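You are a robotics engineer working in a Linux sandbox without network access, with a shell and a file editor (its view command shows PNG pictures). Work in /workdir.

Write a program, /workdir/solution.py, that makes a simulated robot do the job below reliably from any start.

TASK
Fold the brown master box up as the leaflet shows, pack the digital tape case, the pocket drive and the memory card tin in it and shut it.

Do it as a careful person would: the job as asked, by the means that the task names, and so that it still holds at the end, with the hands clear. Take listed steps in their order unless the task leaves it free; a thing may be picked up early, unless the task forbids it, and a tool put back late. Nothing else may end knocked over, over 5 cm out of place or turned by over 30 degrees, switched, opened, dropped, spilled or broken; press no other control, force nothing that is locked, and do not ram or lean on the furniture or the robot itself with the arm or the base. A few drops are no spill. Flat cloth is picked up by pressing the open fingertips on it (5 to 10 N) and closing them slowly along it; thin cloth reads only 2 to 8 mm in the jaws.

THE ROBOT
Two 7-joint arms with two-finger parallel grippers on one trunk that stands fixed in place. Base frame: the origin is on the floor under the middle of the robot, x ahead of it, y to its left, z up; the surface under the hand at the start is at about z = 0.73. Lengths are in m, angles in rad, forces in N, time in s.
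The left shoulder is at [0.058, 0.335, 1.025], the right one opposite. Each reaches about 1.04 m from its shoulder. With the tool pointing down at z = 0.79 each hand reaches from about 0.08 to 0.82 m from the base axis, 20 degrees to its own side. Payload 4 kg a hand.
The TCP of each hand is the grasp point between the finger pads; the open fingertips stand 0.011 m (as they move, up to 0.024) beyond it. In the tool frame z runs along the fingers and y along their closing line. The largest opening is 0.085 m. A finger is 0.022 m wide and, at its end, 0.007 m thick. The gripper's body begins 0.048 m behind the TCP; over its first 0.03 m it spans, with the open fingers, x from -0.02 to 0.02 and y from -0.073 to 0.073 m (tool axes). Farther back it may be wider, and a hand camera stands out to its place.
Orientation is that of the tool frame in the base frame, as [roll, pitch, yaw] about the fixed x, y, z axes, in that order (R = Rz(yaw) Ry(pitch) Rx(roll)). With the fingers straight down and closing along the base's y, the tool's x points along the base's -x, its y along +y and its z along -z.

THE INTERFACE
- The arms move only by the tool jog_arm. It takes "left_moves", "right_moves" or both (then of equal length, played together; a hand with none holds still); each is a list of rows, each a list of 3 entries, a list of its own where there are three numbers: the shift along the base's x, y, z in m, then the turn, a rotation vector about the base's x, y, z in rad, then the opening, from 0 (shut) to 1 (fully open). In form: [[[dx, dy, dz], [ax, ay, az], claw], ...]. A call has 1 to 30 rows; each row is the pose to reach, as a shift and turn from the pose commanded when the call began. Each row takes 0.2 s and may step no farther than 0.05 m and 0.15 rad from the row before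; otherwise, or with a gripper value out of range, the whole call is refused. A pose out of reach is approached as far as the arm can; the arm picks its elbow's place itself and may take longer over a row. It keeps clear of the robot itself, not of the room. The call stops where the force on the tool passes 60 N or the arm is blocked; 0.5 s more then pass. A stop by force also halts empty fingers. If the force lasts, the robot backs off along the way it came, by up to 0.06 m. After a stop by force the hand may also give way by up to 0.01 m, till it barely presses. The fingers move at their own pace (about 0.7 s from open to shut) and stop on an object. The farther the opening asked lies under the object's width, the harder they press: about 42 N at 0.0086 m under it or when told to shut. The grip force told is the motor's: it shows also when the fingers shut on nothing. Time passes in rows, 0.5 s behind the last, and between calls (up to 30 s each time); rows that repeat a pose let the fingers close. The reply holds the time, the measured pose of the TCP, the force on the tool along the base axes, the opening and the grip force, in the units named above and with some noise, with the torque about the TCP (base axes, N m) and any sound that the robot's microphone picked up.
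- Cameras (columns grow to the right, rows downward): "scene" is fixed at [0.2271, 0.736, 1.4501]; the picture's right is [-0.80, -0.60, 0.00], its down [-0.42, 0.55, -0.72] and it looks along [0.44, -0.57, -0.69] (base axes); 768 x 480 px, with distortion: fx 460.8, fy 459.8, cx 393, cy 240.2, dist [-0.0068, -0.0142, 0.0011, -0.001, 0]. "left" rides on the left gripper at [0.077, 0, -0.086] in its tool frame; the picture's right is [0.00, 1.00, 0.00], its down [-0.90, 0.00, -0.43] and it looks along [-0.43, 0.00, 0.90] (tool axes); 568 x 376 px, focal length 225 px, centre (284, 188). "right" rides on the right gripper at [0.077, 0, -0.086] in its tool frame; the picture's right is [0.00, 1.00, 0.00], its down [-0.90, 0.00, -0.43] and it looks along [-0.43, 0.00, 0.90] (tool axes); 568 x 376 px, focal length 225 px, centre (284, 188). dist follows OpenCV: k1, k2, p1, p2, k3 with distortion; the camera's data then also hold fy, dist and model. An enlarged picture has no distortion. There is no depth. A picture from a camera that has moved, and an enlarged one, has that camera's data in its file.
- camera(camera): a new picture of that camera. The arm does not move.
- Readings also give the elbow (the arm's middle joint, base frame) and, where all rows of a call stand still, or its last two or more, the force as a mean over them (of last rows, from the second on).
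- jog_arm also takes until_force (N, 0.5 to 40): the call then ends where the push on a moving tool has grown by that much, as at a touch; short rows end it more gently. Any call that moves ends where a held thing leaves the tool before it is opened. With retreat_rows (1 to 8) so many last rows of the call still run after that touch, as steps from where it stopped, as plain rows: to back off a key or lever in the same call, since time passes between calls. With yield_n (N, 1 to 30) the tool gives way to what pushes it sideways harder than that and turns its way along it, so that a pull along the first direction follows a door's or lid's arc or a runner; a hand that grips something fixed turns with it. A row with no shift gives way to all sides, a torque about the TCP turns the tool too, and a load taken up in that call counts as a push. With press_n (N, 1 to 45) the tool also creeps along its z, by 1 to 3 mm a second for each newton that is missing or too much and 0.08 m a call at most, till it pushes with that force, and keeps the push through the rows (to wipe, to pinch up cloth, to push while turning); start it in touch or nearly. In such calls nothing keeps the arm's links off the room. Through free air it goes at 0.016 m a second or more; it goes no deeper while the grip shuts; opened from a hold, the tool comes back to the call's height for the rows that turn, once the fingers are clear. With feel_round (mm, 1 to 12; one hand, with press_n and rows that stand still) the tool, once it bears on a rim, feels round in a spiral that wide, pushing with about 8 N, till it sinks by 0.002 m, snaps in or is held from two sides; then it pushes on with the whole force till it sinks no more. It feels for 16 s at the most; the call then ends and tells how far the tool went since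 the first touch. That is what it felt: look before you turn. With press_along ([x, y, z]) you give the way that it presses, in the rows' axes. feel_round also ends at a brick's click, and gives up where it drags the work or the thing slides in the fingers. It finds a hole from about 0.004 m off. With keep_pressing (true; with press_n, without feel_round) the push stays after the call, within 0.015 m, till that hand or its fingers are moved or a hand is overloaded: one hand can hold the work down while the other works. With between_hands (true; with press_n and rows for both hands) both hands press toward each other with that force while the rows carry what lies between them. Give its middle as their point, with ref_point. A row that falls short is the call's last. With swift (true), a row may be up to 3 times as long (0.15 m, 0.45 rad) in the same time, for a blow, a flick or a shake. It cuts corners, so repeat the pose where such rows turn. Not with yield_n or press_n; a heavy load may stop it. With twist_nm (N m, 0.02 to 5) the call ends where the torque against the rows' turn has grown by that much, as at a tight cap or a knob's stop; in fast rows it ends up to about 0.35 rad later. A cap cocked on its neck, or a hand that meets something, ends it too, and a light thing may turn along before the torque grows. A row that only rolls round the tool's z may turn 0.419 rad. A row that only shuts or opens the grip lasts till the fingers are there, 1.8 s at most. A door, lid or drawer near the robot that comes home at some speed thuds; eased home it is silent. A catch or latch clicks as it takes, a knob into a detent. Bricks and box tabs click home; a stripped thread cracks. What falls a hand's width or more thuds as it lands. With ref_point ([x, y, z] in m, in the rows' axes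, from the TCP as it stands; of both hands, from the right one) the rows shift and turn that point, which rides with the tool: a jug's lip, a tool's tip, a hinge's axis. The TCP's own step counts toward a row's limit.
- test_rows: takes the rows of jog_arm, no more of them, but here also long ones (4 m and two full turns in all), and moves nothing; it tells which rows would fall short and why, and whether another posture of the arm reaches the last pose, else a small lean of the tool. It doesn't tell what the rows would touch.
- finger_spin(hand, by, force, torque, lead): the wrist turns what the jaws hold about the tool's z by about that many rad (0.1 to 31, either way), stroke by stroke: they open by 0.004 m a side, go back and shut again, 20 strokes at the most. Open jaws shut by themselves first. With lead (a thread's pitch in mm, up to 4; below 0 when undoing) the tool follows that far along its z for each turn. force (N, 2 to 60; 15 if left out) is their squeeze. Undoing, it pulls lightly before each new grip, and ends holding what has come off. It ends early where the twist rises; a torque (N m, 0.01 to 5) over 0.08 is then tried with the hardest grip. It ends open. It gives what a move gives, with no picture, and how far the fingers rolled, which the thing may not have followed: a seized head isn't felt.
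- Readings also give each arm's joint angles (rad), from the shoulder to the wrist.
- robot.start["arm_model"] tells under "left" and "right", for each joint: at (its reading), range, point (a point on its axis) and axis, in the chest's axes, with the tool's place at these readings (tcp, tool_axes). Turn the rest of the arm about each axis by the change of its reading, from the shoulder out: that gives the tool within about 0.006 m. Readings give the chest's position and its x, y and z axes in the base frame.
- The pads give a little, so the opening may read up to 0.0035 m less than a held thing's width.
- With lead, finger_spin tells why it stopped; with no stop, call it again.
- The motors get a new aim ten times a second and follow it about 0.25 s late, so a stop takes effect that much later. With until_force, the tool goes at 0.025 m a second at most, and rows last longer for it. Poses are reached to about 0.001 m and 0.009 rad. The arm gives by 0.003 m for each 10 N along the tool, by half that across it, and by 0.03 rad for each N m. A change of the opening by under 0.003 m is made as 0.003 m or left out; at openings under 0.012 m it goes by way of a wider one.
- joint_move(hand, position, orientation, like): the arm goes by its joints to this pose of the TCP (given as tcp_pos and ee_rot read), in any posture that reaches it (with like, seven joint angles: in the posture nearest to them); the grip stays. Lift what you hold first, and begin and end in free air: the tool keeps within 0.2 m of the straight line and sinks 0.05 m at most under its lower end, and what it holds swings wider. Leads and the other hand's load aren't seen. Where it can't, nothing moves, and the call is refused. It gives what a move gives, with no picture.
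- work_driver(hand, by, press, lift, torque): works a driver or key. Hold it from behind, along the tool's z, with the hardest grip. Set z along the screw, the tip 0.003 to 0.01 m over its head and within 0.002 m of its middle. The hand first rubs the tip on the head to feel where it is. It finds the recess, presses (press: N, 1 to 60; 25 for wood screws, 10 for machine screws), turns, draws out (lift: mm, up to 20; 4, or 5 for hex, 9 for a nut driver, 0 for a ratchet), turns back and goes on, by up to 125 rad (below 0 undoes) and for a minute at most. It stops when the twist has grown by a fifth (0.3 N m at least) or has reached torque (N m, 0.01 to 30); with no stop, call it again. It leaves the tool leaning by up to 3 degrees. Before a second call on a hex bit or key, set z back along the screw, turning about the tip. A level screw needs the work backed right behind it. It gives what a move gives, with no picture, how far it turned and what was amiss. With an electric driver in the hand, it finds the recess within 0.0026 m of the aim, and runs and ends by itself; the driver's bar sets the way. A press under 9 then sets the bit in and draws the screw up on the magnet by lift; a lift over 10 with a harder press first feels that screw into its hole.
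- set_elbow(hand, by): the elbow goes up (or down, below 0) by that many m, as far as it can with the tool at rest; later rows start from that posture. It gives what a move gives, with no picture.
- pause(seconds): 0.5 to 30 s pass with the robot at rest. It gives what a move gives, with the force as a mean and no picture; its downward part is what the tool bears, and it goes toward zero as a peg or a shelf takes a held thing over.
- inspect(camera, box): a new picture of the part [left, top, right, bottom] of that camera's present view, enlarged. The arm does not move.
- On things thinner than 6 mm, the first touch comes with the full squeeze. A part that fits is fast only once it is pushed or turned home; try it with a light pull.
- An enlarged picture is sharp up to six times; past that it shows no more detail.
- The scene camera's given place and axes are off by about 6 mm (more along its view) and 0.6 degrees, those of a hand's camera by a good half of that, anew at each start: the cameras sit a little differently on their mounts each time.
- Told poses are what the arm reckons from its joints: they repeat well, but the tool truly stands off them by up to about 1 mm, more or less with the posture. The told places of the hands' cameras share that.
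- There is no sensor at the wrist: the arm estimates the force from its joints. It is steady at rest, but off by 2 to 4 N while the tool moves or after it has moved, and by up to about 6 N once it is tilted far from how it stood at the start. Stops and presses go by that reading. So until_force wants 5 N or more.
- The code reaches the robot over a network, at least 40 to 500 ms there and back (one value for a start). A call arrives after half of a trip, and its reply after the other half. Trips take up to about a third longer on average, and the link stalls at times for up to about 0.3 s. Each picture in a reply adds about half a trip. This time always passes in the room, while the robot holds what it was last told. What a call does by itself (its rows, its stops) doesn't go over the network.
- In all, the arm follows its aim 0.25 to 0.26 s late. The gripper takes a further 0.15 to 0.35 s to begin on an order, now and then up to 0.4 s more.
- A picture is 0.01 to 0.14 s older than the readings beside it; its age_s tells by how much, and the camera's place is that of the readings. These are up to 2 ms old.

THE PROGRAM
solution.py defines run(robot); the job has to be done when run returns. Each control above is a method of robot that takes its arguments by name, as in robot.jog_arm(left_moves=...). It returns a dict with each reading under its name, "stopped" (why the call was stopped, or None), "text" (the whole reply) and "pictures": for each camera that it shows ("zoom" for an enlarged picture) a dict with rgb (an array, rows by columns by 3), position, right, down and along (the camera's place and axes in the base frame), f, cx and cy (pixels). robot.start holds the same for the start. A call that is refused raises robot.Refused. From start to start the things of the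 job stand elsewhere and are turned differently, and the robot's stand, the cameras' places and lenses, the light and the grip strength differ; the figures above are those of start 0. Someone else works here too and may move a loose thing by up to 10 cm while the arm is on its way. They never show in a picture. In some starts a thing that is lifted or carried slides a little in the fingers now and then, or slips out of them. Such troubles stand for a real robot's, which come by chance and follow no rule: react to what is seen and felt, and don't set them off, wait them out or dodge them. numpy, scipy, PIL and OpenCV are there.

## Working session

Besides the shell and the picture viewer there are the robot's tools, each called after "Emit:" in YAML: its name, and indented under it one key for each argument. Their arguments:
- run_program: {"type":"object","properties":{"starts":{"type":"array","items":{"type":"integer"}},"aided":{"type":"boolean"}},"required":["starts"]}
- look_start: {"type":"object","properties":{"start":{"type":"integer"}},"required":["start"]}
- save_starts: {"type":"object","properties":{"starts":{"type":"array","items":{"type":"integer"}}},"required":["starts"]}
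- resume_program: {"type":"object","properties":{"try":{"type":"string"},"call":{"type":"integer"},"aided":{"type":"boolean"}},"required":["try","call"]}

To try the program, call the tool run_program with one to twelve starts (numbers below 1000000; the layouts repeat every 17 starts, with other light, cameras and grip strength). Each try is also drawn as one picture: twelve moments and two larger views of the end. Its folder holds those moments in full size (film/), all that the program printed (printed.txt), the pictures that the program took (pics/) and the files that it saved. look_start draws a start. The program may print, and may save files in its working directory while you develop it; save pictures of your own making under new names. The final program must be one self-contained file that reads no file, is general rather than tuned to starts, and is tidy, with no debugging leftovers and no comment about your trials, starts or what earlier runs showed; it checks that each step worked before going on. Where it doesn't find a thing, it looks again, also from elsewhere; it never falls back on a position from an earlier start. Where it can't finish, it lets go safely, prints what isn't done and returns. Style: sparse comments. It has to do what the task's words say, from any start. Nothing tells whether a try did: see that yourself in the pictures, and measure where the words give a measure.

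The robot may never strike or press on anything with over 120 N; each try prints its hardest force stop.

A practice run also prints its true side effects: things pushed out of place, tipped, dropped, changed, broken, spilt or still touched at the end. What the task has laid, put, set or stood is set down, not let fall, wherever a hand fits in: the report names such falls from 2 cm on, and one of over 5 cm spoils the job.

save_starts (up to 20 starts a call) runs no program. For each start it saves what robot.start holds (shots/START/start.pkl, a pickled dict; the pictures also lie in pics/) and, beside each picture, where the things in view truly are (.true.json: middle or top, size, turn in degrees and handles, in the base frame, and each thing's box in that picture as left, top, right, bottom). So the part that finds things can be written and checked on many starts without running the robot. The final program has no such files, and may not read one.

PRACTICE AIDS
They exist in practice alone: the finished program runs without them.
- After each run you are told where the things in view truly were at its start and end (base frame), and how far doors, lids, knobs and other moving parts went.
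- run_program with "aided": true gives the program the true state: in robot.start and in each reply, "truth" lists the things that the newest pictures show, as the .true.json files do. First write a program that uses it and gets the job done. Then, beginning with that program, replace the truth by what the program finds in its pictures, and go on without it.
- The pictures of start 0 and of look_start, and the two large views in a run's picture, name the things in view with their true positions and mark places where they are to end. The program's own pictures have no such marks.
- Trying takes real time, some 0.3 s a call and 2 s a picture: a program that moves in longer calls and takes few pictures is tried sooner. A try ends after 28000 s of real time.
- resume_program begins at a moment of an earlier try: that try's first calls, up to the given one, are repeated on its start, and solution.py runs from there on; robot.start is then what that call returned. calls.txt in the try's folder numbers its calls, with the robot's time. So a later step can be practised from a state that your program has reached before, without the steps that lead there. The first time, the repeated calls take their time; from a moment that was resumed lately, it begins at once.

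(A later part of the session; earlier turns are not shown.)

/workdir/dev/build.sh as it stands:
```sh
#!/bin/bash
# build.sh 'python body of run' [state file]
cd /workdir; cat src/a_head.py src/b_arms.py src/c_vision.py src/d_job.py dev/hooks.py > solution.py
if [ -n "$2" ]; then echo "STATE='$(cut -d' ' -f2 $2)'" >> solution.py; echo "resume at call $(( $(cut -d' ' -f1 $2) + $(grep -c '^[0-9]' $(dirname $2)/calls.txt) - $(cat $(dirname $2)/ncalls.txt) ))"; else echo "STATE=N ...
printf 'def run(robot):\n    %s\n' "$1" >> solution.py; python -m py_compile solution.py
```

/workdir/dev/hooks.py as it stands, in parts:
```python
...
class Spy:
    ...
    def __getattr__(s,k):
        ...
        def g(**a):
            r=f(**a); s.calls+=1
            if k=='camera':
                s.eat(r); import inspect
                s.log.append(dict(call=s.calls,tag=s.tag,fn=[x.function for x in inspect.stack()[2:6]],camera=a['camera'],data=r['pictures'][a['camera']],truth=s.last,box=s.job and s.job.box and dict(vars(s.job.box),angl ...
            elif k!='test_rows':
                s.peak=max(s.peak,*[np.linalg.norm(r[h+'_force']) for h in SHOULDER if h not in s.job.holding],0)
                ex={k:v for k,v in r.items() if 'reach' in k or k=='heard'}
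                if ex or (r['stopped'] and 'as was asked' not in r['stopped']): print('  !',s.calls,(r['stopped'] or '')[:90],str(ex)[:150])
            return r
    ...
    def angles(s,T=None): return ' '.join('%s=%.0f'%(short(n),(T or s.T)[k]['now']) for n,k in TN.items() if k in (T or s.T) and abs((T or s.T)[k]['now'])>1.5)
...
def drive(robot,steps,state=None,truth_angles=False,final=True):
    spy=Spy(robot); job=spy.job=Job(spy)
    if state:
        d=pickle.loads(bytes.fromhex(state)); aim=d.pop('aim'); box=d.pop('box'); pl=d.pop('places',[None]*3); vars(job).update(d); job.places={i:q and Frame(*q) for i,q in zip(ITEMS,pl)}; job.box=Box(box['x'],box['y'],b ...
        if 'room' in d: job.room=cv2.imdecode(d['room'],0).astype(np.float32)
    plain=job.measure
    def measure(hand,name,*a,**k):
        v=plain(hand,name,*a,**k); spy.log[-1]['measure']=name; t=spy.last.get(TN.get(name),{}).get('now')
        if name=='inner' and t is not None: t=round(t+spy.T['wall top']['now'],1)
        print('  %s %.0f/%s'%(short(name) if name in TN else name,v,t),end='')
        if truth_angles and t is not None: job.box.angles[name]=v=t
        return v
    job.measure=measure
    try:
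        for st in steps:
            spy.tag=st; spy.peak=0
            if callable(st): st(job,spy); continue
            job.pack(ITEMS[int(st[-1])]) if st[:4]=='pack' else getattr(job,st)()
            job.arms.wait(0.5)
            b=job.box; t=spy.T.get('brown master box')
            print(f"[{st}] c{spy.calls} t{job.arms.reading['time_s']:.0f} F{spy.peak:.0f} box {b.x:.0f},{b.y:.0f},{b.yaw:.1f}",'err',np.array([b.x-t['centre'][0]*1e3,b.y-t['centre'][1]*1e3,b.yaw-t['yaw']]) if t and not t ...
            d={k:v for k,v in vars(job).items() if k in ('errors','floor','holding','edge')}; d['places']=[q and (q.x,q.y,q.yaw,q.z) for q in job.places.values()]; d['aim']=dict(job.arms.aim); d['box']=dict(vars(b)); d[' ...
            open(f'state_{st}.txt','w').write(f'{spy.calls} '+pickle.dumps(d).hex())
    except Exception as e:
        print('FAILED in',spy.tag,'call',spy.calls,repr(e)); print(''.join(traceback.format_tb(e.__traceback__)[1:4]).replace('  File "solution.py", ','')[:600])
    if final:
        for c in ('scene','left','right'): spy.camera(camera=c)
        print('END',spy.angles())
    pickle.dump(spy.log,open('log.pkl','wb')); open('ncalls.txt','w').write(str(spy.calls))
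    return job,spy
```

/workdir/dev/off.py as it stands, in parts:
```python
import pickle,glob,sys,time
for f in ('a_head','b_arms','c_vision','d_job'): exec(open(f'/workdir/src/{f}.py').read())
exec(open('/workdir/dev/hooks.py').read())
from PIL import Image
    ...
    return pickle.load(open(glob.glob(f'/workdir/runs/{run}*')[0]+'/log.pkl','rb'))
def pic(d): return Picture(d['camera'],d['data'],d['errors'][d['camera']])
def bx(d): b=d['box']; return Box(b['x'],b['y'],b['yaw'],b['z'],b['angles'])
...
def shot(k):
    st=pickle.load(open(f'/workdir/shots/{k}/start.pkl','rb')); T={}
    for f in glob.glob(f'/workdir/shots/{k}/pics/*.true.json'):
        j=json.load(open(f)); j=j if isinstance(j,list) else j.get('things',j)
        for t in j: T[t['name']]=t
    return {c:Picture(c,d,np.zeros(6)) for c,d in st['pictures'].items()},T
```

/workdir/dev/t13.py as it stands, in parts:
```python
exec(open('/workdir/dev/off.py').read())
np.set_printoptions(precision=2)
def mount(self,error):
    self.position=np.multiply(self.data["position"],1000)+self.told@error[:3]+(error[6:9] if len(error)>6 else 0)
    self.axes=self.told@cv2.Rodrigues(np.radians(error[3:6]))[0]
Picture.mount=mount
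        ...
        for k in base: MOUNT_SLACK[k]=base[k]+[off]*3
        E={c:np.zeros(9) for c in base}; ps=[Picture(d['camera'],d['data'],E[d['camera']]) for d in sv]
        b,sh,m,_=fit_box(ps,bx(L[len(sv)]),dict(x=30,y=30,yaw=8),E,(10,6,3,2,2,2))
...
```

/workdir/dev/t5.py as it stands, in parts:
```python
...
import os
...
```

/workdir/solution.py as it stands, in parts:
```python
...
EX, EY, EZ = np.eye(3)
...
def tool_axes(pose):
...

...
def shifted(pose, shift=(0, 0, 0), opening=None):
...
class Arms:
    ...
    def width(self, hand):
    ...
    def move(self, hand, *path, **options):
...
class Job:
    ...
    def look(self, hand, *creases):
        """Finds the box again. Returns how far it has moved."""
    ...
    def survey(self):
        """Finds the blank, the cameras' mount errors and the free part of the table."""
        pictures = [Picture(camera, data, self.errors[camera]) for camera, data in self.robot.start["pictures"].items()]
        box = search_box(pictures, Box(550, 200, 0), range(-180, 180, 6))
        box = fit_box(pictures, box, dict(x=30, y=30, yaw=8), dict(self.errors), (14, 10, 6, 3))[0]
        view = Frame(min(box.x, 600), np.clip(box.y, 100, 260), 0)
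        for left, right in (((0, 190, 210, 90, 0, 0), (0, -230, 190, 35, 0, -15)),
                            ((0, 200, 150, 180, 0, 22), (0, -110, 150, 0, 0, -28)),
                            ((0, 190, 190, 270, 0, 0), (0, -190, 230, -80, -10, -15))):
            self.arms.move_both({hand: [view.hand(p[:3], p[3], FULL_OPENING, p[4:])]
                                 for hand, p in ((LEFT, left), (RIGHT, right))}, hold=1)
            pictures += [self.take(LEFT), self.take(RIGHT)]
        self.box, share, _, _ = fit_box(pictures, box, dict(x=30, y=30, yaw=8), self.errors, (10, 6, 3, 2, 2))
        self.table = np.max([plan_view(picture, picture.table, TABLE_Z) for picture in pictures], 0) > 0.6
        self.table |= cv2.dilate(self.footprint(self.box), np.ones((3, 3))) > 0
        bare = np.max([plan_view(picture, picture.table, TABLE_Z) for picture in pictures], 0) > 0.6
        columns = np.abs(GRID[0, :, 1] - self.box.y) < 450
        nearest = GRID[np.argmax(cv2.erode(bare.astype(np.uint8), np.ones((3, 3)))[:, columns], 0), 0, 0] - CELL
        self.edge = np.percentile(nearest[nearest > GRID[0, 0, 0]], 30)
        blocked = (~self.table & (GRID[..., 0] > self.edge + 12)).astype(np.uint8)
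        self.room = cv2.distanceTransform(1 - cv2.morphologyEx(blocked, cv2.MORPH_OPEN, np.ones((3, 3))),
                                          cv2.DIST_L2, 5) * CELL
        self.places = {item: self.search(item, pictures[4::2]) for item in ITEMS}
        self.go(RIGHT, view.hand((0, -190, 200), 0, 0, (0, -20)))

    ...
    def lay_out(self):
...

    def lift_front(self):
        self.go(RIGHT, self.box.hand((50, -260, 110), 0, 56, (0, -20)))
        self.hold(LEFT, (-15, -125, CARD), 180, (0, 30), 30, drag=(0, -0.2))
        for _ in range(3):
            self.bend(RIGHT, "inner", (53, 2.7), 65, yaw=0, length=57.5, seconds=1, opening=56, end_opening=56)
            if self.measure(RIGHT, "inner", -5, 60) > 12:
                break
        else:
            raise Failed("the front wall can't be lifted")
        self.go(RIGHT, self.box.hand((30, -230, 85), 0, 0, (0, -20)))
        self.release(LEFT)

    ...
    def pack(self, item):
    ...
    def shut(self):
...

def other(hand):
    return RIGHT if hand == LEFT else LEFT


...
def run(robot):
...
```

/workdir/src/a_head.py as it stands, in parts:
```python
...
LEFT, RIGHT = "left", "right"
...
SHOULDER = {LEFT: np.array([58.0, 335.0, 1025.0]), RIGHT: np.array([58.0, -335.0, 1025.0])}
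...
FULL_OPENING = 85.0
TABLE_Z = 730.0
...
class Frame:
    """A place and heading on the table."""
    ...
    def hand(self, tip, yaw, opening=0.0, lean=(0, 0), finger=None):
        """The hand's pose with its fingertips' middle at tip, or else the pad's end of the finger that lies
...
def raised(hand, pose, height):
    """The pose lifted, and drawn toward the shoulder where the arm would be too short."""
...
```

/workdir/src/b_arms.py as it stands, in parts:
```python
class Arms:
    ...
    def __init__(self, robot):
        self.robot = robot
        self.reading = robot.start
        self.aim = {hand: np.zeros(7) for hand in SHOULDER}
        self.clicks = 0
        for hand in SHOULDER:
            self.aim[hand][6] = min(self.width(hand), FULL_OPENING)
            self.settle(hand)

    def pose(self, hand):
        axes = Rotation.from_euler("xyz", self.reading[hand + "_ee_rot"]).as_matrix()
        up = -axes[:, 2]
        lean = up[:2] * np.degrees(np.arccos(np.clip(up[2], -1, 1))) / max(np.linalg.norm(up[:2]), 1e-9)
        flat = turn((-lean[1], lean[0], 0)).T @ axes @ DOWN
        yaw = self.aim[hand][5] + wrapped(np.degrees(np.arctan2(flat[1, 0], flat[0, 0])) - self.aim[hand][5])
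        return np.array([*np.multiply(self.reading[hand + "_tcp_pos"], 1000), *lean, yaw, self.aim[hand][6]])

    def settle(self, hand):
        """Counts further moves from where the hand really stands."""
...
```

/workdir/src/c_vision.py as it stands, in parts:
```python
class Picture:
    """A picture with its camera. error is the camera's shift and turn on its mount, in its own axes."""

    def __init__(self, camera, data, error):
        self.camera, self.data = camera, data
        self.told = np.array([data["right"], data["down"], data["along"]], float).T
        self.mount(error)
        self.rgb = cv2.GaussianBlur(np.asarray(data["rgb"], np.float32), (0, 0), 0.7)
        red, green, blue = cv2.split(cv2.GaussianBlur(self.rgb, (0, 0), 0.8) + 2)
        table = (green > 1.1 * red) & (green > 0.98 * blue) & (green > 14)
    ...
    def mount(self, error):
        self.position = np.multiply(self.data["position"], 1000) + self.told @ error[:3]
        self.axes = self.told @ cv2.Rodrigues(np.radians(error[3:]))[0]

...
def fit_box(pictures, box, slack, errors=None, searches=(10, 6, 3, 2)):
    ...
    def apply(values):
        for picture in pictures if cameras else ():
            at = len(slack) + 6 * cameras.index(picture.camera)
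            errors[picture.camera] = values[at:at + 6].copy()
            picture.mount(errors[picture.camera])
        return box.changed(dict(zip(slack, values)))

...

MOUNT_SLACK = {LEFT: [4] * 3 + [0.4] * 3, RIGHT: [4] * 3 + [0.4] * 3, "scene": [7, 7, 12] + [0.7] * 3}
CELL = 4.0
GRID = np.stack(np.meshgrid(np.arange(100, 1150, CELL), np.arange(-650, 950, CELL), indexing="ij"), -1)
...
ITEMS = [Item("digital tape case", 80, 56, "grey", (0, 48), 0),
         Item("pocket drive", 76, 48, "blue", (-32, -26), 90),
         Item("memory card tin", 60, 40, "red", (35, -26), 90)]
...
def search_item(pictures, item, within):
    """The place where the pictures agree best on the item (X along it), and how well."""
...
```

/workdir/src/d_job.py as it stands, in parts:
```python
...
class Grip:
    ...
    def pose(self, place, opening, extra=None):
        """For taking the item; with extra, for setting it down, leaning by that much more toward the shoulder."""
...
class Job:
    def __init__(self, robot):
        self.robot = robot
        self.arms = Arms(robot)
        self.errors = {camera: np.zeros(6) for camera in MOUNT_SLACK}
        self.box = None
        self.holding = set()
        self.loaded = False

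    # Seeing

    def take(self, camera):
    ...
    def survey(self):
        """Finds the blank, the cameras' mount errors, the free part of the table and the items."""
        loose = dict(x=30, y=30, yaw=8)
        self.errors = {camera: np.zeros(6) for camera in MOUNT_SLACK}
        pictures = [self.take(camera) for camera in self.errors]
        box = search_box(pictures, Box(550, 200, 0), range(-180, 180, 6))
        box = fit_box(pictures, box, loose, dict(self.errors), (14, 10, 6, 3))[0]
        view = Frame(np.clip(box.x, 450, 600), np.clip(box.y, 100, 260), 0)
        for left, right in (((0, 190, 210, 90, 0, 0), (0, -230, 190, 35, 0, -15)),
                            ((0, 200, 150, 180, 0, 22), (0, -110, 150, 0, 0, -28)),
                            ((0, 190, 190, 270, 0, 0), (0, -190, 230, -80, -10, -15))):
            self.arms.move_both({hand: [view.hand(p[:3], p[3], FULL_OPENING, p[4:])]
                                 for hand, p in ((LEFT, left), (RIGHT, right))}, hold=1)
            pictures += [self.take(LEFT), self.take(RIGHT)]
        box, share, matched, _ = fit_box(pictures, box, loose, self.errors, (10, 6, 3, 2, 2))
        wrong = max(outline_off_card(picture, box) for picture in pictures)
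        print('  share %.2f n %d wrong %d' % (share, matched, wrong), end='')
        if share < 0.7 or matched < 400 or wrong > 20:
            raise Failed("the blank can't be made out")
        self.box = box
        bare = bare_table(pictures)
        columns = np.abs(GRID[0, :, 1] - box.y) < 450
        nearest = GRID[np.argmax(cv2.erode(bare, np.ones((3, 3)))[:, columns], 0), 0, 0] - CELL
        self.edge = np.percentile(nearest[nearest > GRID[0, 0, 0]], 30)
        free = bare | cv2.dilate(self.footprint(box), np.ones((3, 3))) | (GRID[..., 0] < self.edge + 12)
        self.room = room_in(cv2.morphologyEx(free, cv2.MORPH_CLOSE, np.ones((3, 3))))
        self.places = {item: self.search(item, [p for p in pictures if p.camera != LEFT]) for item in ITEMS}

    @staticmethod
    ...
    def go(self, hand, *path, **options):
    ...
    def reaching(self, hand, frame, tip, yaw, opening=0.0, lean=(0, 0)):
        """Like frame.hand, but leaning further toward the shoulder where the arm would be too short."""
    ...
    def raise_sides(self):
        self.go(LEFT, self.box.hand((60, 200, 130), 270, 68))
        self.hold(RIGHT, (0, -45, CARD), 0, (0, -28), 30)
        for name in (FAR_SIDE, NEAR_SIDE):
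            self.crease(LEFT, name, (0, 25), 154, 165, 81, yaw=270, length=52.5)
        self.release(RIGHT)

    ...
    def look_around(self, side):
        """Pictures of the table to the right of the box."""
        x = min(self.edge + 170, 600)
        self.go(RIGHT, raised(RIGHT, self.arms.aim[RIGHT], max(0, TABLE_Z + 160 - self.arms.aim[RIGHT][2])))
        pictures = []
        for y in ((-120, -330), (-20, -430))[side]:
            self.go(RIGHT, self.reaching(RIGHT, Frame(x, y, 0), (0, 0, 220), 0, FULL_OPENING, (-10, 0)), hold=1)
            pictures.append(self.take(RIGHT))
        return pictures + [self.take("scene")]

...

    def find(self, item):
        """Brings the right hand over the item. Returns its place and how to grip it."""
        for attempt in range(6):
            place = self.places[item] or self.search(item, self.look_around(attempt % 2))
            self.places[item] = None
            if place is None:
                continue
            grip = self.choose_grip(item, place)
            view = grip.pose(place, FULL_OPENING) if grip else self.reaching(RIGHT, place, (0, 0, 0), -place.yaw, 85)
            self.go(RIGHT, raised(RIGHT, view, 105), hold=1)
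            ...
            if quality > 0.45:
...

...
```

```bash
cd /workdir; cat > dev/ed.py <<'E'
class Ed:
    def __init__(s,f): s.p=f'/workdir/src/{f}.py' if '/' not in f else f; s.s=open(s.p).read()
    def rep(s,a,b):
        assert a in s.s,a
        s.s=s.s.replace(a,b); return s
    def between(s,a,b,new):
        i=s.s.index(a); j=s.s.index(b,i); s.s=s.s[:i]+new+s.s[j:]; return s
    def save(s): open(s.p,'w').write(s.s)
E
python - <<'E'
exec(open('dev/ed.py').read())
e=Ed('c_vision')
e.rep("""error is the camera's shift and turn on its mount, in its own axes.""","""error holds the camera's shift and turn on its mount, in its own axes, and
    how far its arm stands off the told pose.""")
e.rep("+ self.told @ error[:3]\n","+ self.told @ error[:3] + error[6:]\n").rep("np.radians(error[3:])","np.radians(error[3:6])")
e.rep("6 * cameras.index","9 * cameras.index").rep("at + 6]","at + 9]")
e.rep("""MOUNT_SLACK = {LEFT: [4] * 3 + [0.4] * 3, RIGHT: [4] * 3 + [0.4] * 3, "scene": [7, 7, 12] + [0.7] * 3}""",
"""MOUNT_SLACK = dict.fromkeys(SHOULDER, [4] * 3 + [0.4] * 3 + [1.5] * 3) | {"scene": [7, 7, 12] + [0.7] * 3 + [0.1] * 3}""").save()
e=Ed('b_arms')
e.rep("        self.clicks = 0\n","        self.offset = {hand: np.zeros(3) for hand in SHOULDER}\n        self.clicks = 0\n")
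e.rep("""        return np.array([*np.multiply(self.reading[hand + "_tcp_pos"], 1000), *lean, yaw, self.aim[hand][6]])""",
"""        place = np.multiply(self.reading[hand + "_tcp_pos"], 1000) + self.offset[hand]
        return np.array([*place, *lean, yaw, self.aim[hand][6]])""").save()
e=Ed('d_job')
e.rep("np.zeros(6) for camera","np.zeros(9) for camera")
e.rep("""                            ((0, 190, 190, 270, 0, 0), (0, -190, 230, -80, -10, -15))):""","""                            ((0, 190, 190, 270, 0, 0), (0, -190, 230, -80, -10, -15)),
                            ((-40, 230, 150, 250, 0, 0), (-40, -90, 150, -170, -12, -18))):""")
e.rep("""        self.places = {item: self.search(item, [p for p in pictures if p.camera != LEFT]) for item in ITEMS}
""","""        for hand in SHOULDER:
            self.arms.offset[hand][:2] = self.errors[hand][6:8]
            self.arms.settle(hand)
""")
e.rep("the cameras' mount errors, the free part of the table and the items.","the cameras' mount errors and the free part of the table.")
e.rep("        self.loaded = False\n\n    # Seeing","        self.loaded = False\n        self.places = {}\n\n    # Seeing")
e.between("        x = min(self.edge + 170, 600)","    def find(self",'''        self.go(RIGHT, raised(RIGHT, self.arms.aim[RIGHT], max(0, TABLE_Z + 170 - self.arms.aim[RIGHT][2])))
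        pictures = []
        near, far = self.edge + 110, min(self.edge + 270, 660)
        for x, y, yaw in (((near, -60, -90), (far, -130, -90)), ((near, -160, 0), (far, -300, -90)))[side]:
            self.go(RIGHT, self.reaching(RIGHT, Frame(x, y, 0), (0, 0, 240), yaw, FULL_OPENING), hold=1)
            pictures += [self.take(RIGHT), self.take("scene")]
        return pictures

    def search(self, side):
        pictures = self.look_around(side)
        within = (GRID[..., 0] > self.edge) & (np.linalg.norm(GRID - SHOULDER[RIGHT][:2], axis=-1) < 980)
        for item in ITEMS:
            place, quality = search_item(pictures, item, within)
            print(' s%.2f' % quality, end='')
            self.places[item] = place if quality > 0.3 else None

''')
e.rep("""            place = self.places[item] or self.search(item, self.look_around(attempt % 2))
            self.places[item] = None
""","""            if not self.places.get(item):
                self.search(attempt % 2)
            place = self.places.pop(item)
""")
e.rep("""        self.go(LEFT, self.box.hand((60, 200, 130), 270, 68))
""","""        self.go(LEFT, self.box.hand((60, 200, 130), 270, 68))
""")
e.save()
e=Ed('/workdir/dev/hooks.py')
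e.rep("job.arms.aim=aim","job.arms.aim=aim; job.arms.offset={h:job.errors[h][6:]*(1,1,0) for h in SHOULDER}")
e.rep("for q in job.places.values()]","for q in map(job.places.get,ITEMS)]")
e.save()
e=Ed('/workdir/dev/off.py'); e.rep("Picture(d['camera'],d['data'],d['errors'][d['camera']])","Picture(d['camera'],d['data'],np.r_[d['errors'][d['camera']],0,0,0][:9])").rep("np.zeros(6)","np.zeros(9)").save()
E
python - <<'E'
exec(open('/workdir/dev/off.py').read())
for k in range(17):
    ps,T=shot(k); t=T.get('master box leaflet'); print(k,t and (np.round(np.array(t['centre'])*1e3)[:2],t['yaw']),end='; ')
print(t.get('size'))
E
```

```text
0 None; 1 None; 2 None; 3 None; 4 None; 5 None; 6 None; 7 None; 8 None; 9 None; 10 None; 11 None; 12 None; 13 None; 14 None; 15 None; 16 None; Traceback (most recent call last):
  File "<stdin>", line 4, in <module>
AttributeError: 'NoneType' object has no attribute 'get'
```

```bash
cd /workdir; python - <<'E'
exec(open('dev/ed.py').read())
e=Ed('d_job')
e.rep('''

def other(hand):''','''
    # When a step goes wrong

    def clear(self):
        """Sets down what is carried, lets go, and takes both hands up and apart."""
        arms = self.arms
        self.holding.clear()
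        if self.loaded:
            arms.settle(RIGHT)
            arms.move(RIGHT, shifted(arms.aim[RIGHT], (TABLE_Z - arms.aim[RIGHT][2]) * EZ), until_force=5, carrying=True)
            self.loaded = False
        for hand in (RIGHT, LEFT):
            arms.settle(hand)
            if arms.aim[hand][2] < TABLE_Z + 110:
                arms.move(hand, shifted(arms.aim[hand], opening=min(arms.width(hand) + 10, FULL_OPENING)), hold=3)
                arms.move(hand, shifted(arms.aim[hand], -60 * tool_axes(arms.aim[hand])[:, 2]), step=20)
            arms.move(hand, raised(hand, arms.aim[hand], max(0, TABLE_Z + 230 - arms.aim[hand][2])))
        if self.box:
            middle = Frame(np.clip(self.box.x, 450, 560), np.clip(self.box.y, 50, 200), 0)
            arms.move(RIGHT, middle.hand((0, -230, 210), 0, FULL_OPENING, (0, -20)))
            arms.move(LEFT, middle.hand((0, 230, 230), 200, FULL_OPENING, (0, 15)), hold=1)

    def attempt(self, step):
        for tries_left in (3, 2, 1, 0):
            try:
                if tries_left < 3 and self.box:
                    self.look(LEFT)
                    if not self.box.angles["front"]:
                        self.lay_out()
                return step()
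            except Failed as trouble:
                print("Trouble:", trouble)
                if not tries_left:
                    raise
                self.clear()


def other(hand):''')
e.rep('''    def lift_front(self):
''','''    def lift_front(self):
        if self.box.angles["inner"] > 12:
            return
''')
e.save()
open('src/e_run.py','w').write('''def run(robot):
    job = Job(robot)
    steps = [("find the blank", job.survey), ("lay the blank out", job.lay_out),
             ("raise the side walls", job.raise_sides), ("turn the ears in", job.turn_ears),
             ("lift the front wall's edge", job.lift_front), ("roll the front wall over and lock it", job.roll_front),
             ("raise the back wall", job.raise_back), ("fold the lid's wings and flap", job.fold_lid_flaps),
             ("set the tray down", job.lower_tray),
             *((f"pack the {item.name}", lambda item=item: job.pack(item)) for item in ITEMS),
             ("shut the lid", job.shut)]
    try:
        while steps:
            job.attempt(steps[0][1])
            steps.pop(0)
    except (Failed, robot.Refused) as trouble:
        print(f"Stopped, as {trouble}. Not done: {', '.join(name for name, _ in steps)}.")
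    else:
        print("The box is folded, packed and shut.")
    try:
        job.clear()
    except robot.Refused as trouble:
        print(f"The hands can't be parked: {trouble}")
''')
e=Ed('/workdir/dev/hooks.py')
e.rep("job.pack(ITEMS[int(st[-1])]) if st[:4]=='pack' else getattr(job,st)()","job.attempt((lambda: job.pack(ITEMS[int(st[-1])])) if st[:4]=='pack' else getattr(job,st))")
e.rep("    if final:\n","    if final:\n        if steps[-1]=='shut': job.clear()\n")
e.rep("(r['stopped'] and 'as was asked' not in r['stopped']): print('  !',s.calls,(r['stopped'] or '')[:90],str(ex)[:150])","(r['stopped'] and 'as was asked' not in r['stopped']): print(' !',s.calls,'LEFT_TOOL' if 'left the tool' in (r['stopped'] or '') else (r['stopped'] or '')[:90],str(ex.get('heard',ex or ''))[:150],end='')")
e.between("            print(f\"[{st}]","            d={k:v","""            print(f" [{st[:9]}] c{spy.calls} F{spy.peak:.0f}",f"{b.x:.0f},{b.y:.0f},{b.yaw:.1f}" if st in ('survey','lay_out','lower_tray','shut') else '')\n""")
e.rep("; print(''.join(traceback.format_tb(e.__traceback__)[1:4]).replace('  File \"solution.py\", ','')[:600])","; print([(f.name,f.lineno) for f in traceback.extract_tb(e.__traceback__)[2:]])")
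e.save()
E
dev/build.sh 'job,spy=drive(robot,STEPS,STATE)'
```

```text
(no output)
```

Emit:
run_program:
  starts: [9,2,15,5]
  aided: true

```text
start 9: the program ran to its end; ended at 328 s after 238 calls; force stops 0; side effects: none; picture: runs/047_start9/film.png
truly, at the start (base frame, m): brown master box middle [0.639, 0.256, 0.731], turned 32.0 degrees; digital tape case middle [0.85, -0.024, 0.747], turned -74.0 degrees; brown master box inside top [0.639, 0.257, 0.733], turned 32.0 degrees; pocket drive middle [0.765, -0.048, 0.747], turned -74.0 degrees; memory card tin middle [0.68, -0.072, 0.747], turned -74.0 degrees; brown master box left back ear middle [0.476, 0.287, 0.731], turned to 0.0 degrees (shut 90.0, open 0.0); brown master box left side middle [0.535, 0.191, 0.731], turned to 0.0 degrees (shut 90.0, open 0.0); brown master box back wall middle [0.58, 0.352, 0.731], turned to -0.0 degrees (shut 90.0, open 0.0); brown master box left lid wing middle [0.426, 0.388, 0.731], turned to 0.0 degrees (shut 90.0, open 0.0); brown master box lid middle [0.524, 0.444, 0.731], turned to -0.0 degrees (shut 90.0, open 0.0); masters board middle [0.765, -0.048, 0.734], turned -74.0 degrees; brown master box left front ear middle [0.594, 0.096, 0.731], turned to -0.0 degrees (shut 90.0, open 0.0); yellow choir t-shirt middle [0.83, -0.254, 0.763], its own corners (two of the hem, then the upper outer ends) [[0.764, -0.257, 0.731], [0.82, -0.259, 0.731], [0.858, -0.353, 0.731], [0.772, -0.176, 0.736]], the middle of its top edge [0.912, -0.26, 0.732], 20% lying open; brown master box front wall middle [0.699, 0.159, 0.731], turned to -0.0 degrees (shut 90.0, open 0.0); brown master box right back ear middle [0.685, 0.416, 0.731], turned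 to 0.0 degrees (shut 90.0, open 0.0); brown master box wall top middle [0.714, 0.134, 0.731], turned to -0.0 degrees (shut 90.0, open 0.0)
truly, at the end (base frame, m): brown master box middle [0.576, 0.217, 0.732], turned 10.0 degrees; digital tape case middle [0.85, -0.024, 0.747], turned -74.0 degrees; brown master box inside top [0.576, 0.219, 0.733], turned 10.0 degrees; pocket drive middle [0.765, -0.048, 0.747], turned -74.0 degrees; memory card tin middle [0.68, -0.072, 0.747], turned -74.0 degrees; brown master box inner wall middle [0.605, 0.047, 0.732], turned to -0.0 degrees (shut 90.0, open 0.0); brown master box lid middle [0.539, 0.435, 0.731], turned to 0.0 degrees (shut 90.0, open 0.0); brown master box wall top middle [0.6, 0.076, 0.732], turned to -0.0 degrees (shut 90.0, open 0.0); brown master box right lid wing middle [0.649, 0.458, 0.732], turned to 0.0 degrees (shut 90.0, open 0.0); brown master box back wall middle [0.557, 0.329, 0.732], turned to -0.0 degrees (shut 90.0, open 0.0); brown master box front wall middle [0.595, 0.106, 0.732], turned to 0.0 degrees (shut 90.0, open 0.0); brown master box left front ear middle [0.474, 0.086, 0.732], turned to 0.0 degrees (shut 90.0, open 0.0); brown master box lid flap middle [0.521, 0.537, 0.732], turned to 0.0 degrees (shut 90.0, open 0.0); brown master box left lid wing middle [0.427, 0.42, 0.732], turned to 0.0 degrees (shut 90.0, open 0.0); brown master box right back ear middle [0.678, 0.349, 0.732], turned to 0.0 degrees (shut 90.0, open 0.0); brown master box left back ear middle [0.436, 0.308, 0.732], turned to 0.0 degrees (shut 90.0, open 0.0)
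truly, parts that move: brown master box left back ear turns from 90 (shut) to 0 (open) degrees: 0 at the start, 0 to 0 on the way, 0 at the end; brown master box left side turns from 90 (shut) to 0 (open) degrees: 0 at the start, 0 to 0 on the way, 0 at the end; brown master box back wall turns from 90 (shut) to 0 (open) degrees: -0 at the start, -0 to -0 on the way, -0 at the end; brown master box left lid wing turns from 90 (shut) to 0 (open) degrees: 0 at the start, 0 to 0 on the way, 0 at the end; brown master box lid turns from 90 (shut) to 0 (open) degrees: -0 at the start, -0 to -0 on the way, 0 at the end; brown master box left front ear turns from 90 (shut) to 0 (open) degrees: -0 at the start, -0 to -0 on the way, 0 at the end; brown master box front wall turns from 90 (shut) to 0 (open) degrees: -0 at the start, -0 to -0 on the way, 0 at the end; brown master box right back ear turns from 90 (shut) to 0 (open) degrees: 0 at the start, 0 to 0 on the way, 0 at the end
  share 0.82 n 2482 wrong 0 [survey] c16 F3 640,257,31.5
Trouble: the blank can't be slid into place
Trouble: the blank can't be slid into place
Trouble: the blank can't be slid into place
Trouble: the blank can't be slid into place
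FAILED in lay_out call 231 Failed("the blank can't be slid into place")
[('lay_out', 763)]
END

start 2: the program ran to its end; ended at 877 s after 500 calls; force stops 0; side effects: none; picture: runs/047_start2/film.png
truly, at the start (base frame, m): brown master box middle [0.515, 0.08, 0.731], turned -26.0 degrees; digital tape case middle [0.421, -0.223, 0.747], turned 90.0 degrees; brown master box inside top [0.516, 0.082, 0.733], turned -26.0 degrees; pocket drive middle [0.509, -0.223, 0.747], turned 90.0 degrees; memory card tin middle [0.597, -0.224, 0.747], turned 90.0 degrees; brown master box back wall middle [0.564, 0.182, 0.731], turned to -0.0 degrees (shut 90.0, open 0.0); brown master box left side middle [0.404, 0.134, 0.731], turned to 0.0 degrees (shut 90.0, open 0.0); brown master box right side middle [0.626, 0.027, 0.731], turned to 0.0 degrees (shut 90.0, open 0.0); brown master box left back ear middle [0.453, 0.235, 0.731], turned to 0.0 degrees (shut 90.0, open 0.0); brown master box right back ear middle [0.675, 0.128, 0.731], turned to 0.0 degrees (shut 90.0, open 0.0); brown master box front wall middle [0.466, -0.022, 0.731], turned to -0.0 degrees (shut 90.0, open 0.0); brown master box lid middle [0.612, 0.28, 0.731], turned to 0.0 degrees (shut 90.0, open 0.0); brown master box wall top middle [0.453, -0.048, 0.731], turned to -0.0 degrees (shut 90.0, open 0.0); brown master box left front ear middle [0.355, 0.033, 0.731], turned to -0.0 degrees (shut 90.0, open 0.0); brown master box right front ear middle [0.577, -0.075, 0.731], turned to -0.0 degrees (shut 90.0, open 0.0); brown master box left lid wing middle [0.512, 0.332, 0.731], turned to 0.0 degrees (shut 90.0, open 0.0)
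truly, at the end (base frame, m): brown master box middle [0.492, -0.116, 0.731], turned 2.0 degrees; digital tape case middle [0.489, -0.089, 0.741], turned 179.0 degrees; brown master box inside top [0.492, -0.114, 0.733], turned 2.0 degrees; pocket drive middle [0.463, -0.156, 0.741], turned 92.0 degrees; memory card tin middle [0.532, -0.162, 0.741], turned 92.0 degrees; brown master box wall top middle [0.495, -0.199, 0.785], turned to 82.8 degrees (shut 90.0, open 0.0); brown master box inner wall middle [0.495, -0.195, 0.759], turned to 96.4 degrees (shut 90.0, open 0.0); brown master box front wall middle [0.495, -0.202, 0.758], turned to 89.5 degrees (shut 90.0, open 0.0); brown master box lid flap middle [0.488, 0.021, 0.951], turned to 4.8 degrees (shut 90.0, open 0.0); brown master box right lid wing middle [0.581, -0.001, 0.853], turned to 90.2 degrees (shut 90.0, open 0.0); brown master box left lid wing middle [0.397, -0.007, 0.853], turned to 90.6 degrees (shut 90.0, open 0.0); brown master box lid middle [0.488, 0.016, 0.848], turned to 45.0 degrees (shut 90.0, open 0.0); brown master box right side middle [0.589, -0.113, 0.758], turned to 89.1 degrees (shut 90.0, open 0.0); brown master box left side middle [0.395, -0.119, 0.758], turned to 89.1 degrees (shut 90.0, open 0.0); masters board middle [0.509, -0.266, 0.734], turned 92.0 degrees; brown master box right back ear middle [0.557, -0.028, 0.758], turned to 85.5 degrees (shut 90.0, open 0.0)
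truly, parts that move: brown master box back wall turns from 90 (shut) to 0 (open) degrees: -0 at the start, -1 to 90.5 on the way, 41.1 at the end; brown master box left side turns from 90 (shut) to 0 (open) degrees: 0 at the start, 0 to 144 on the way, 89.1 at the end; brown master box right side turns from 90 (shut) to 0 (open) degrees: 0 at the start, 0 to 141.2 on the way, 89.1 at the end; brown master box left back ear turns from 90 (shut) to 0 (open) degrees: 0 at the start, -21.5 to 142.8 on the way, 85.5 at the end; brown master box right back ear turns from 90 (shut) to 0 (open) degrees: 0 at the start, -13.6 to 142.7 on the way, 85.5 at the end; brown master box front wall turns from 90 (shut) to 0 (open) degrees: -0 at the start, -3 to 91.2 on the way, 89.5 at the end; brown master box lid turns from 90 (shut) to 0 (open) degrees: 0 at the start, -1.1 to 90.8 on the way, 45 at the end; brown master box wall top turns from 90 (shut) to 0 (open) degrees: -0 at the start, -0 to 83.3 on the way, 82.8 at the end
  share 0.88 n 2607 wrong 0 [survey] c16 F3 516,80,-25.7
 [lay_out] c51 F12 502,170,-1.8
  RS 82/82.7  LS 86/84.2 [raise_sid] c83 F13 
  RFE 84/84.4  RBE 84/83.6  LBE 83/84.0  LFE 84/84.0 [turn_ears] c122 F4 
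  IW 19/18.7 [lift_fron] c144 F14 
 ! 169  click, click [roll_fron] c173 F31 
 [raise_bac] c191 F7 
  RLW 94/91.6  LLW 94/92.0  LF 49/51.7 [fold_lid_] c239 F13 
 [lower_tra] c253 F3 499,90,0.2
 s0.64 s0.69 s0.47  digi q0.77  digi q0.82 [pack0] c276 F5 
  pock q0.88  pock q0.85 [pack1] c292 F4 
  memo q0.73  memo q0.37 s0.64 s0.70 s0.62  memo q0.40 s0.51 s0.72 s0.64  memo q0.44 s0.64 s0.69 s0.62  memo q0.38 s0.50 s0.72 s0.62  memo q0.44 s0.64 s0.70 s0.57  memo q0.41Trouble: the memory card tin isn't to be seen
 s0.51 s0.71 s0.62  memo q0.42 s0.65 s0.70 s0.56  memo q0.42 s0.53 s0.72 s0.62  memo q0.38 s0.65 s0.70 s0.60  memo q0.43 s0.51 s0.72 s0.60  memo q0.46 [pack2] c403 F4 
  lid 50+22  lid 75+28Trouble: the box can't be held down
Trouble: the box can't be held down
Trouble: the box can't be held down
Trouble: the box can't be made out
FAILED in shut call 493 Failed("the box can't be made out")
[('look', 615)]
END FW=90 WT=83 IW=96 BW=50 L=45 LF=5 LS=89 LLW=91 LFE=90 LBE=86 RS=89 RLW=90 RFE=90 RBE=86

start 15: the program ran to its end; ended at 36 s after 42 calls; force stops 0; side effects: none; picture: runs/047_start15/film.png
truly, at the start (base frame, m): brown master box middle [0.566, 0.31, 0.731], turned 30.0 degrees; digital tape case middle [0.685, -0.071, 0.747], turned -106.0 degrees; brown master box inside top [0.565, 0.311, 0.733], turned 30.0 degrees; pocket drive middle [0.6, -0.047, 0.747], turned -106.0 degrees; memory card tin middle [0.515, -0.023, 0.747], turned -106.0 degrees; masters board middle [0.6, -0.047, 0.734], turned -106.0 degrees; brown master box back wall middle [0.51, 0.408, 0.731], turned to -0.0 degrees (shut 90.0, open 0.0); brown master box left side middle [0.459, 0.248, 0.731], turned to 0.0 degrees (shut 90.0, open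 0.0); brown master box left back ear middle [0.403, 0.346, 0.731], turned to 0.0 degrees (shut 90.0, open 0.0); brown master box right side middle [0.673, 0.371, 0.731], turned to 0.0 degrees (shut 90.0, open 0.0); brown master box front wall middle [0.622, 0.211, 0.731], turned to -0.0 degrees (shut 90.0, open 0.0); brown master box right back ear middle [0.617, 0.468, 0.731], turned to 0.0 degrees (shut 90.0, open 0.0); brown master box left front ear middle [0.515, 0.151, 0.731], turned to -0.0 degrees (shut 90.0, open 0.0); brown master box wall top middle [0.637, 0.185, 0.731], turned to -0.0 degrees (shut 90.0, open 0.0); brown master box lid middle [0.456, 0.502, 0.731], turned to -0.0 degrees (shut 90.0, open 0.0); brown master box right front ear middle [0.728, 0.273, 0.731], turned to -0.0 degrees (shut 90.0, open 0.0)
truly, at the end (base frame, m): brown master box middle [0.566, 0.31, 0.731], turned 30.0 degrees; digital tape case middle [0.685, -0.071, 0.747], turned -106.0 degrees; brown master box inside top [0.565, 0.311, 0.733], turned 30.0 degrees; pocket drive middle [0.6, -0.047, 0.747], turned -106.0 degrees; memory card tin middle [0.515, -0.023, 0.747], turned -106.0 degrees; masters board middle [0.6, -0.047, 0.734], turned -106.0 degrees; brown master box back wall middle [0.51, 0.408, 0.731], turned to -0.0 degrees (shut 90.0, open 0.0); brown master box right back ear middle [0.617, 0.468, 0.731], turned to 0.0 degrees (shut 90.0, open 0.0); brown master box lid middle [0.456, 0.502, 0.731], turned to -0.0 degrees (shut 90.0, open 0.0); brown master box right side middle [0.673, 0.371, 0.731], turned to 0.0 degrees (shut 90.0, open 0.0); brown master box right lid wing middle [0.552, 0.561, 0.731], turned to 0.0 degrees (shut 90.0, open 0.0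); brown master box left back ear middle [0.403, 0.346, 0.731], turned to 0.0 degrees (shut 90.0, open 0.0); brown master box left front ear middle [0.515, 0.151, 0.731], turned to -0.0 degrees (shut 90.0, open 0.0); brown master box left side middle [0.459, 0.248, 0.731], turned to 0.0 degrees (shut 90.0, open 0.0); brown master box left lid wing middle [0.356, 0.449, 0.731], turned to 0.0 degrees (shut 90.0, open 0.0); brown master box inner wall middle [0.651, 0.16, 0.731], turned to -0.0 degrees (shut 90.0, open 0.0)
truly, parts that move: brown master box back wall turns from 90 (shut) to 0 (open) degrees: -0 at the start, -0 to -0 on the way, -0 at the end; brown master box left side turns from 90 (shut) to 0 (open) degrees: 0 at the start, 0 to 0 on the way, 0 at the end; brown master box left back ear turns from 90 (shut) to 0 (open) degrees: 0 at the start, 0 to 0 on the way, 0 at the end; brown master box right side turns from 90 (shut) to 0 (open) degrees: 0 at the start, 0 to 0 on the way, 0 at the end; brown master box front wall turns from 90 (shut) to 0 (open) degrees: -0 at the start, -0 to -0 on the way, -0 at the end; brown master box right back ear turns from 90 (shut) to 0 (open) degrees: 0 at the start, 0 to 0 on the way, 0 at the end; brown master box left front ear turns from 90 (shut) to 0 (open) degrees: -0 at the start, -0 to -0 on the way, -0 at the end; brown master box wall top turns from 90 (shut) to 0 (open) degrees: -0 at the start, -0 to -0 on the way, -0 at the end
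 ! 4  {'left hand out of reach, approached as far as the arm can': 'row 9 (row 9: joint 6, 7 at its end (1 is at the shoulder); short by 0.013 m and 0.157 r ! 7  {'left hand out of reach, approached as far as the arm can': 'row 1 (row 1: joint 6, 7 at its end (1 is at the shoulder); short by 0.005 m and 0.122 r ! 10  {'left hand out of reach, approached as far as the arm can': 'row 1 (row 1: joint 6, 7 at its end (1 is at the shoulder); short by 0.002 m and 0.14 ra ! 13  {'left hand out of reach, approached as far as the arm can': 'row 1 (row 1: joint 6, 7 at its end (1 is at the shoulder); short by 0.004 m and 0.122 r  share 0.91 n 2601 wrong 0 [survey] c16 F3 567,311,29.9
 ! 17  {'left hand out of reach, approached as far as the arm can': 'row 1 (row 1: joint 6, 7 at its end (1 is at the shoulder); short by 0.004 m and 0.14 raTrouble: the blank can't be slid into place
 ! 21  {'left hand out of reach, approached as far as the arm can': 'row 1 (row 1: joint 6, 7 at its end (1 is at the shoulder); short by 0.001 m and 0.122 r ! 23  {'left hand out of reach, approached as far as the arm can': 'row 1 (row 1: joint 6, 7 at its end (1 is at the shoulder); short by 0.004 m and 0.14 raTrouble: the blank can't be slid into place
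 ! 27  {'left hand out of reach, approached as far as the arm can': 'row 1 (row 1: joint 6, 7 at its end (1 is at the shoulder); short by 0.001 m and 0.122 r ! 29  {'left hand out of reach, approached as far as the arm can': 'row 1 (row 1: joint 6, 7 at its end (1 is at the shoulder); short by 0.004 m and 0.14 raTrouble: the blank can't be slid into place
 ! 33  {'left hand out of reach, approached as far as the arm can': 'row 1 (row 1: joint 6, 7 at its end (1 is at the shoulder); short by 0.002 m and 0.122 r ! 35  {'left hand out of reach, approached as far as the arm can': 'row 1 (row 1: joint 6, 7 at its end (1 is at the shoulder); short by 0.004 m and 0.122 rTrouble: the blank can't be slid into place
FAILED in lay_out call 35 Failed("the blank can't be slid into place")
[('lay_out', 748), ('both', 744)]
 ! 39  {'left hand out of reach, approached as far as the arm can': 'row 1 (row 1: joint 6, 7 at its end (1 is at the shoulder); short by 0.002 m and 0.122 rEND

start 5: the program ran to its end; ended at 51 s after 42 calls; force stops 0; side effects: none; picture: runs/047_start5/film.png
truly, at the start (base frame, m): brown master box middle [0.593, 0.266, 0.731], turned 13.0 degrees; digital tape case middle [0.53, -0.238, 0.747], turned -169.0 degrees; brown master box inside top [0.593, 0.268, 0.733], turned 13.0 degrees; pocket drive middle [0.514, -0.152, 0.747], turned -169.0 degrees; memory card tin middle [0.498, -0.065, 0.747], turned -169.0 degrees; brown master box back wall middle [0.567, 0.376, 0.731], turned to -0.0 degrees (shut 90.0, open 0.0); brown master box lid middle [0.542, 0.482, 0.731], turned to 0.0 degrees (shut 90.0, open 0.0); brown master box right back ear middle [0.687, 0.404, 0.731], turned to 0.0 degrees (shut 90.0, open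 0.0); brown master box left back ear middle [0.447, 0.347, 0.731], turned to 0.0 degrees (shut 90.0, open 0.0); brown master box right lid wing middle [0.651, 0.511, 0.731], turned to 0.0 degrees (shut 90.0, open 0.0); brown master box left lid wing middle [0.432, 0.459, 0.731], turned to 0.0 degrees (shut 90.0, open 0.0); brown master box right side middle [0.713, 0.295, 0.731], turned to 0.0 degrees (shut 90.0, open 0.0); brown master box left side middle [0.473, 0.238, 0.731], turned to 0.0 degrees (shut 90.0, open 0.0); brown master box lid flap middle [0.518, 0.582, 0.731], turned to 0.0 degrees (shut 90.0, open 0.0); masters board middle [0.514, -0.152, 0.734], turned -169.0 degrees; brown master box front wall middle [0.619, 0.156, 0.731], turned to -0.0 degrees (shut 90.0, open 0.0)
truly, at the end (base frame, m): brown master box middle [0.593, 0.266, 0.731], turned 13.0 degrees; digital tape case middle [0.53, -0.238, 0.747], turned -169.0 degrees; brown master box inside top [0.593, 0.268, 0.733], turned 13.0 degrees; pocket drive middle [0.514, -0.152, 0.747], turned -169.0 degrees; memory card tin middle [0.498, -0.065, 0.747], turned -169.0 degrees; brown master box back wall middle [0.567, 0.376, 0.731], turned to -0.0 degrees (shut 90.0, open 0.0); brown master box lid middle [0.542, 0.482, 0.731], turned to 0.0 degrees (shut 90.0, open 0.0); masters board middle [0.514, -0.152, 0.734], turned -169.0 degrees; brown master box right lid wing middle [0.651, 0.511, 0.731], turned to 0.0 degrees (shut 90.0, open 0.0); brown master box right back ear middle [0.687, 0.404, 0.731], turned to 0.0 degrees (shut 90.0, open 0.0); brown master box inner wall middle [0.633, 0.098, 0.731], turned to -0.0 degrees (shut 90.0, open 0.0); brown master box left lid wing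 middle [0.432, 0.459, 0.731], turned to 0.0 degrees (shut 90.0, open 0.0); brown master box left back ear middle [0.447, 0.347, 0.731], turned to 0.0 degrees (shut 90.0, open 0.0); brown master box left front ear middle [0.499, 0.128, 0.731], turned to -0.0 degrees (shut 90.0, open 0.0); brown master box wall top middle [0.626, 0.127, 0.731], turned to -0.0 degrees (shut 90.0, open 0.0); brown master box lid flap middle [0.518, 0.582, 0.731], turned to 0.0 degrees (shut 90.0, open 0.0)
truly, parts that move: brown master box back wall turns from 90 (shut) to 0 (open) degrees: -0 at the start, -0 to -0 on the way, -0 at the end; brown master box lid turns from 90 (shut) to 0 (open) degrees: 0 at the start, 0 to 0 on the way, 0 at the end; brown master box right back ear turns from 90 (shut) to 0 (open) degrees: 0 at the start, 0 to 0 on the way, 0 at the end; brown master box left back ear turns from 90 (shut) to 0 (open) degrees: 0 at the start, 0 to 0 on the way, 0 at the end; brown master box right lid wing turns from 90 (shut) to 0 (open) degrees: 0 at the start, 0 to 0 on the way, 0 at the end; brown master box left lid wing turns from 90 (shut) to 0 (open) degrees: 0 at the start, 0 to 0 on the way, 0 at the end; brown master box right side turns from 90 (shut) to 0 (open) degrees: 0 at the start, 0 to 0 on the way, 0 at the end; brown master box left side turns from 90 (shut) to 0 (open) degrees: 0 at the start, 0 to 0 on the way, 0 at the end
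 ! 4  {'left hand out of reach, approached as far as the arm can': 'row 8 (row 8: joint 6, 7 at its end (1 is at the shoulder); short by 0.004 m and 0.087 r ! 7  {'left hand out of reach, approached as far as the arm can': 'row 1 (row 1: joint 6, 7 at its end (1 is at the shoulder); short by 0.004 m and 0.105 r ! 10  {'left hand out of reach, approached as far as the arm can': 'row 1 (row 1: joint 6, 7 at its end (1 is at the shoulder); short by 0.002 m and 0.14 ra ! 13  {'left hand out of reach, approached as far as the arm can': 'row 1 (row 1: joint 6, 7 at its end (1 is at the shoulder); short by 0.003 m and 0.122 r  share 0.89 n 2716 wrong 0 [survey] c16 F2 593,267,13.3
 ! 17  {'left hand out of reach, approached as far as the arm can': 'row 1 (row 1: joint 6, 7 at its end (1 is at the shoulder); short by 0.003 m and 0.14 raTrouble: the blank can't be slid into place
 ! 21  {'left hand out of reach, approached as far as the arm can': 'row 1 (row 1: joint 6, 7 at its end (1 is at the shoulder); short by 0.001 m and 0.122 r ! 23  {'left hand out of reach, approached as far as the arm can': 'row 1 (row 1: joint 6, 7 at its end (1 is at the shoulder); short by 0.003 m and 0.14 raTrouble: the blank can't be slid into place
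 ! 27  {'left hand out of reach, approached as far as the arm can': 'row 1 (row 1: joint 6, 7 at its end (1 is at the shoulder); short by 0.001 m and 0.122 r ! 29  {'left hand out of reach, approached as far as the arm can': 'row 1 (row 1: joint 6, 7 at its end (1 is at the shoulder); short by 0.003 m and 0.14 raTrouble: the blank can't be slid into place
 ! 33  {'left hand out of reach, approached as far as the arm can': 'row 1 (row 1: joint 6, 7 at its end (1 is at the shoulder); short by 0.001 m and 0.122 r ! 35  {'left hand out of reach, approached as far as the arm can': 'row 1 (row 1: joint 6, 7 at its end (1 is at the shoulder); short by 0.003 m and 0.14 raTrouble: the blank can't be slid into place
FAILED in lay_out call 35 Failed("the blank can't be slid into place")
[('lay_out', 748), ('both', 744)]
 ! 39  {'left hand out of reach, approached as far as the arm can': 'row 1 (row 1: joint 6, 7 at its end (1 is at the shoulder); short by 0.001 m and 0.122 rEND
```

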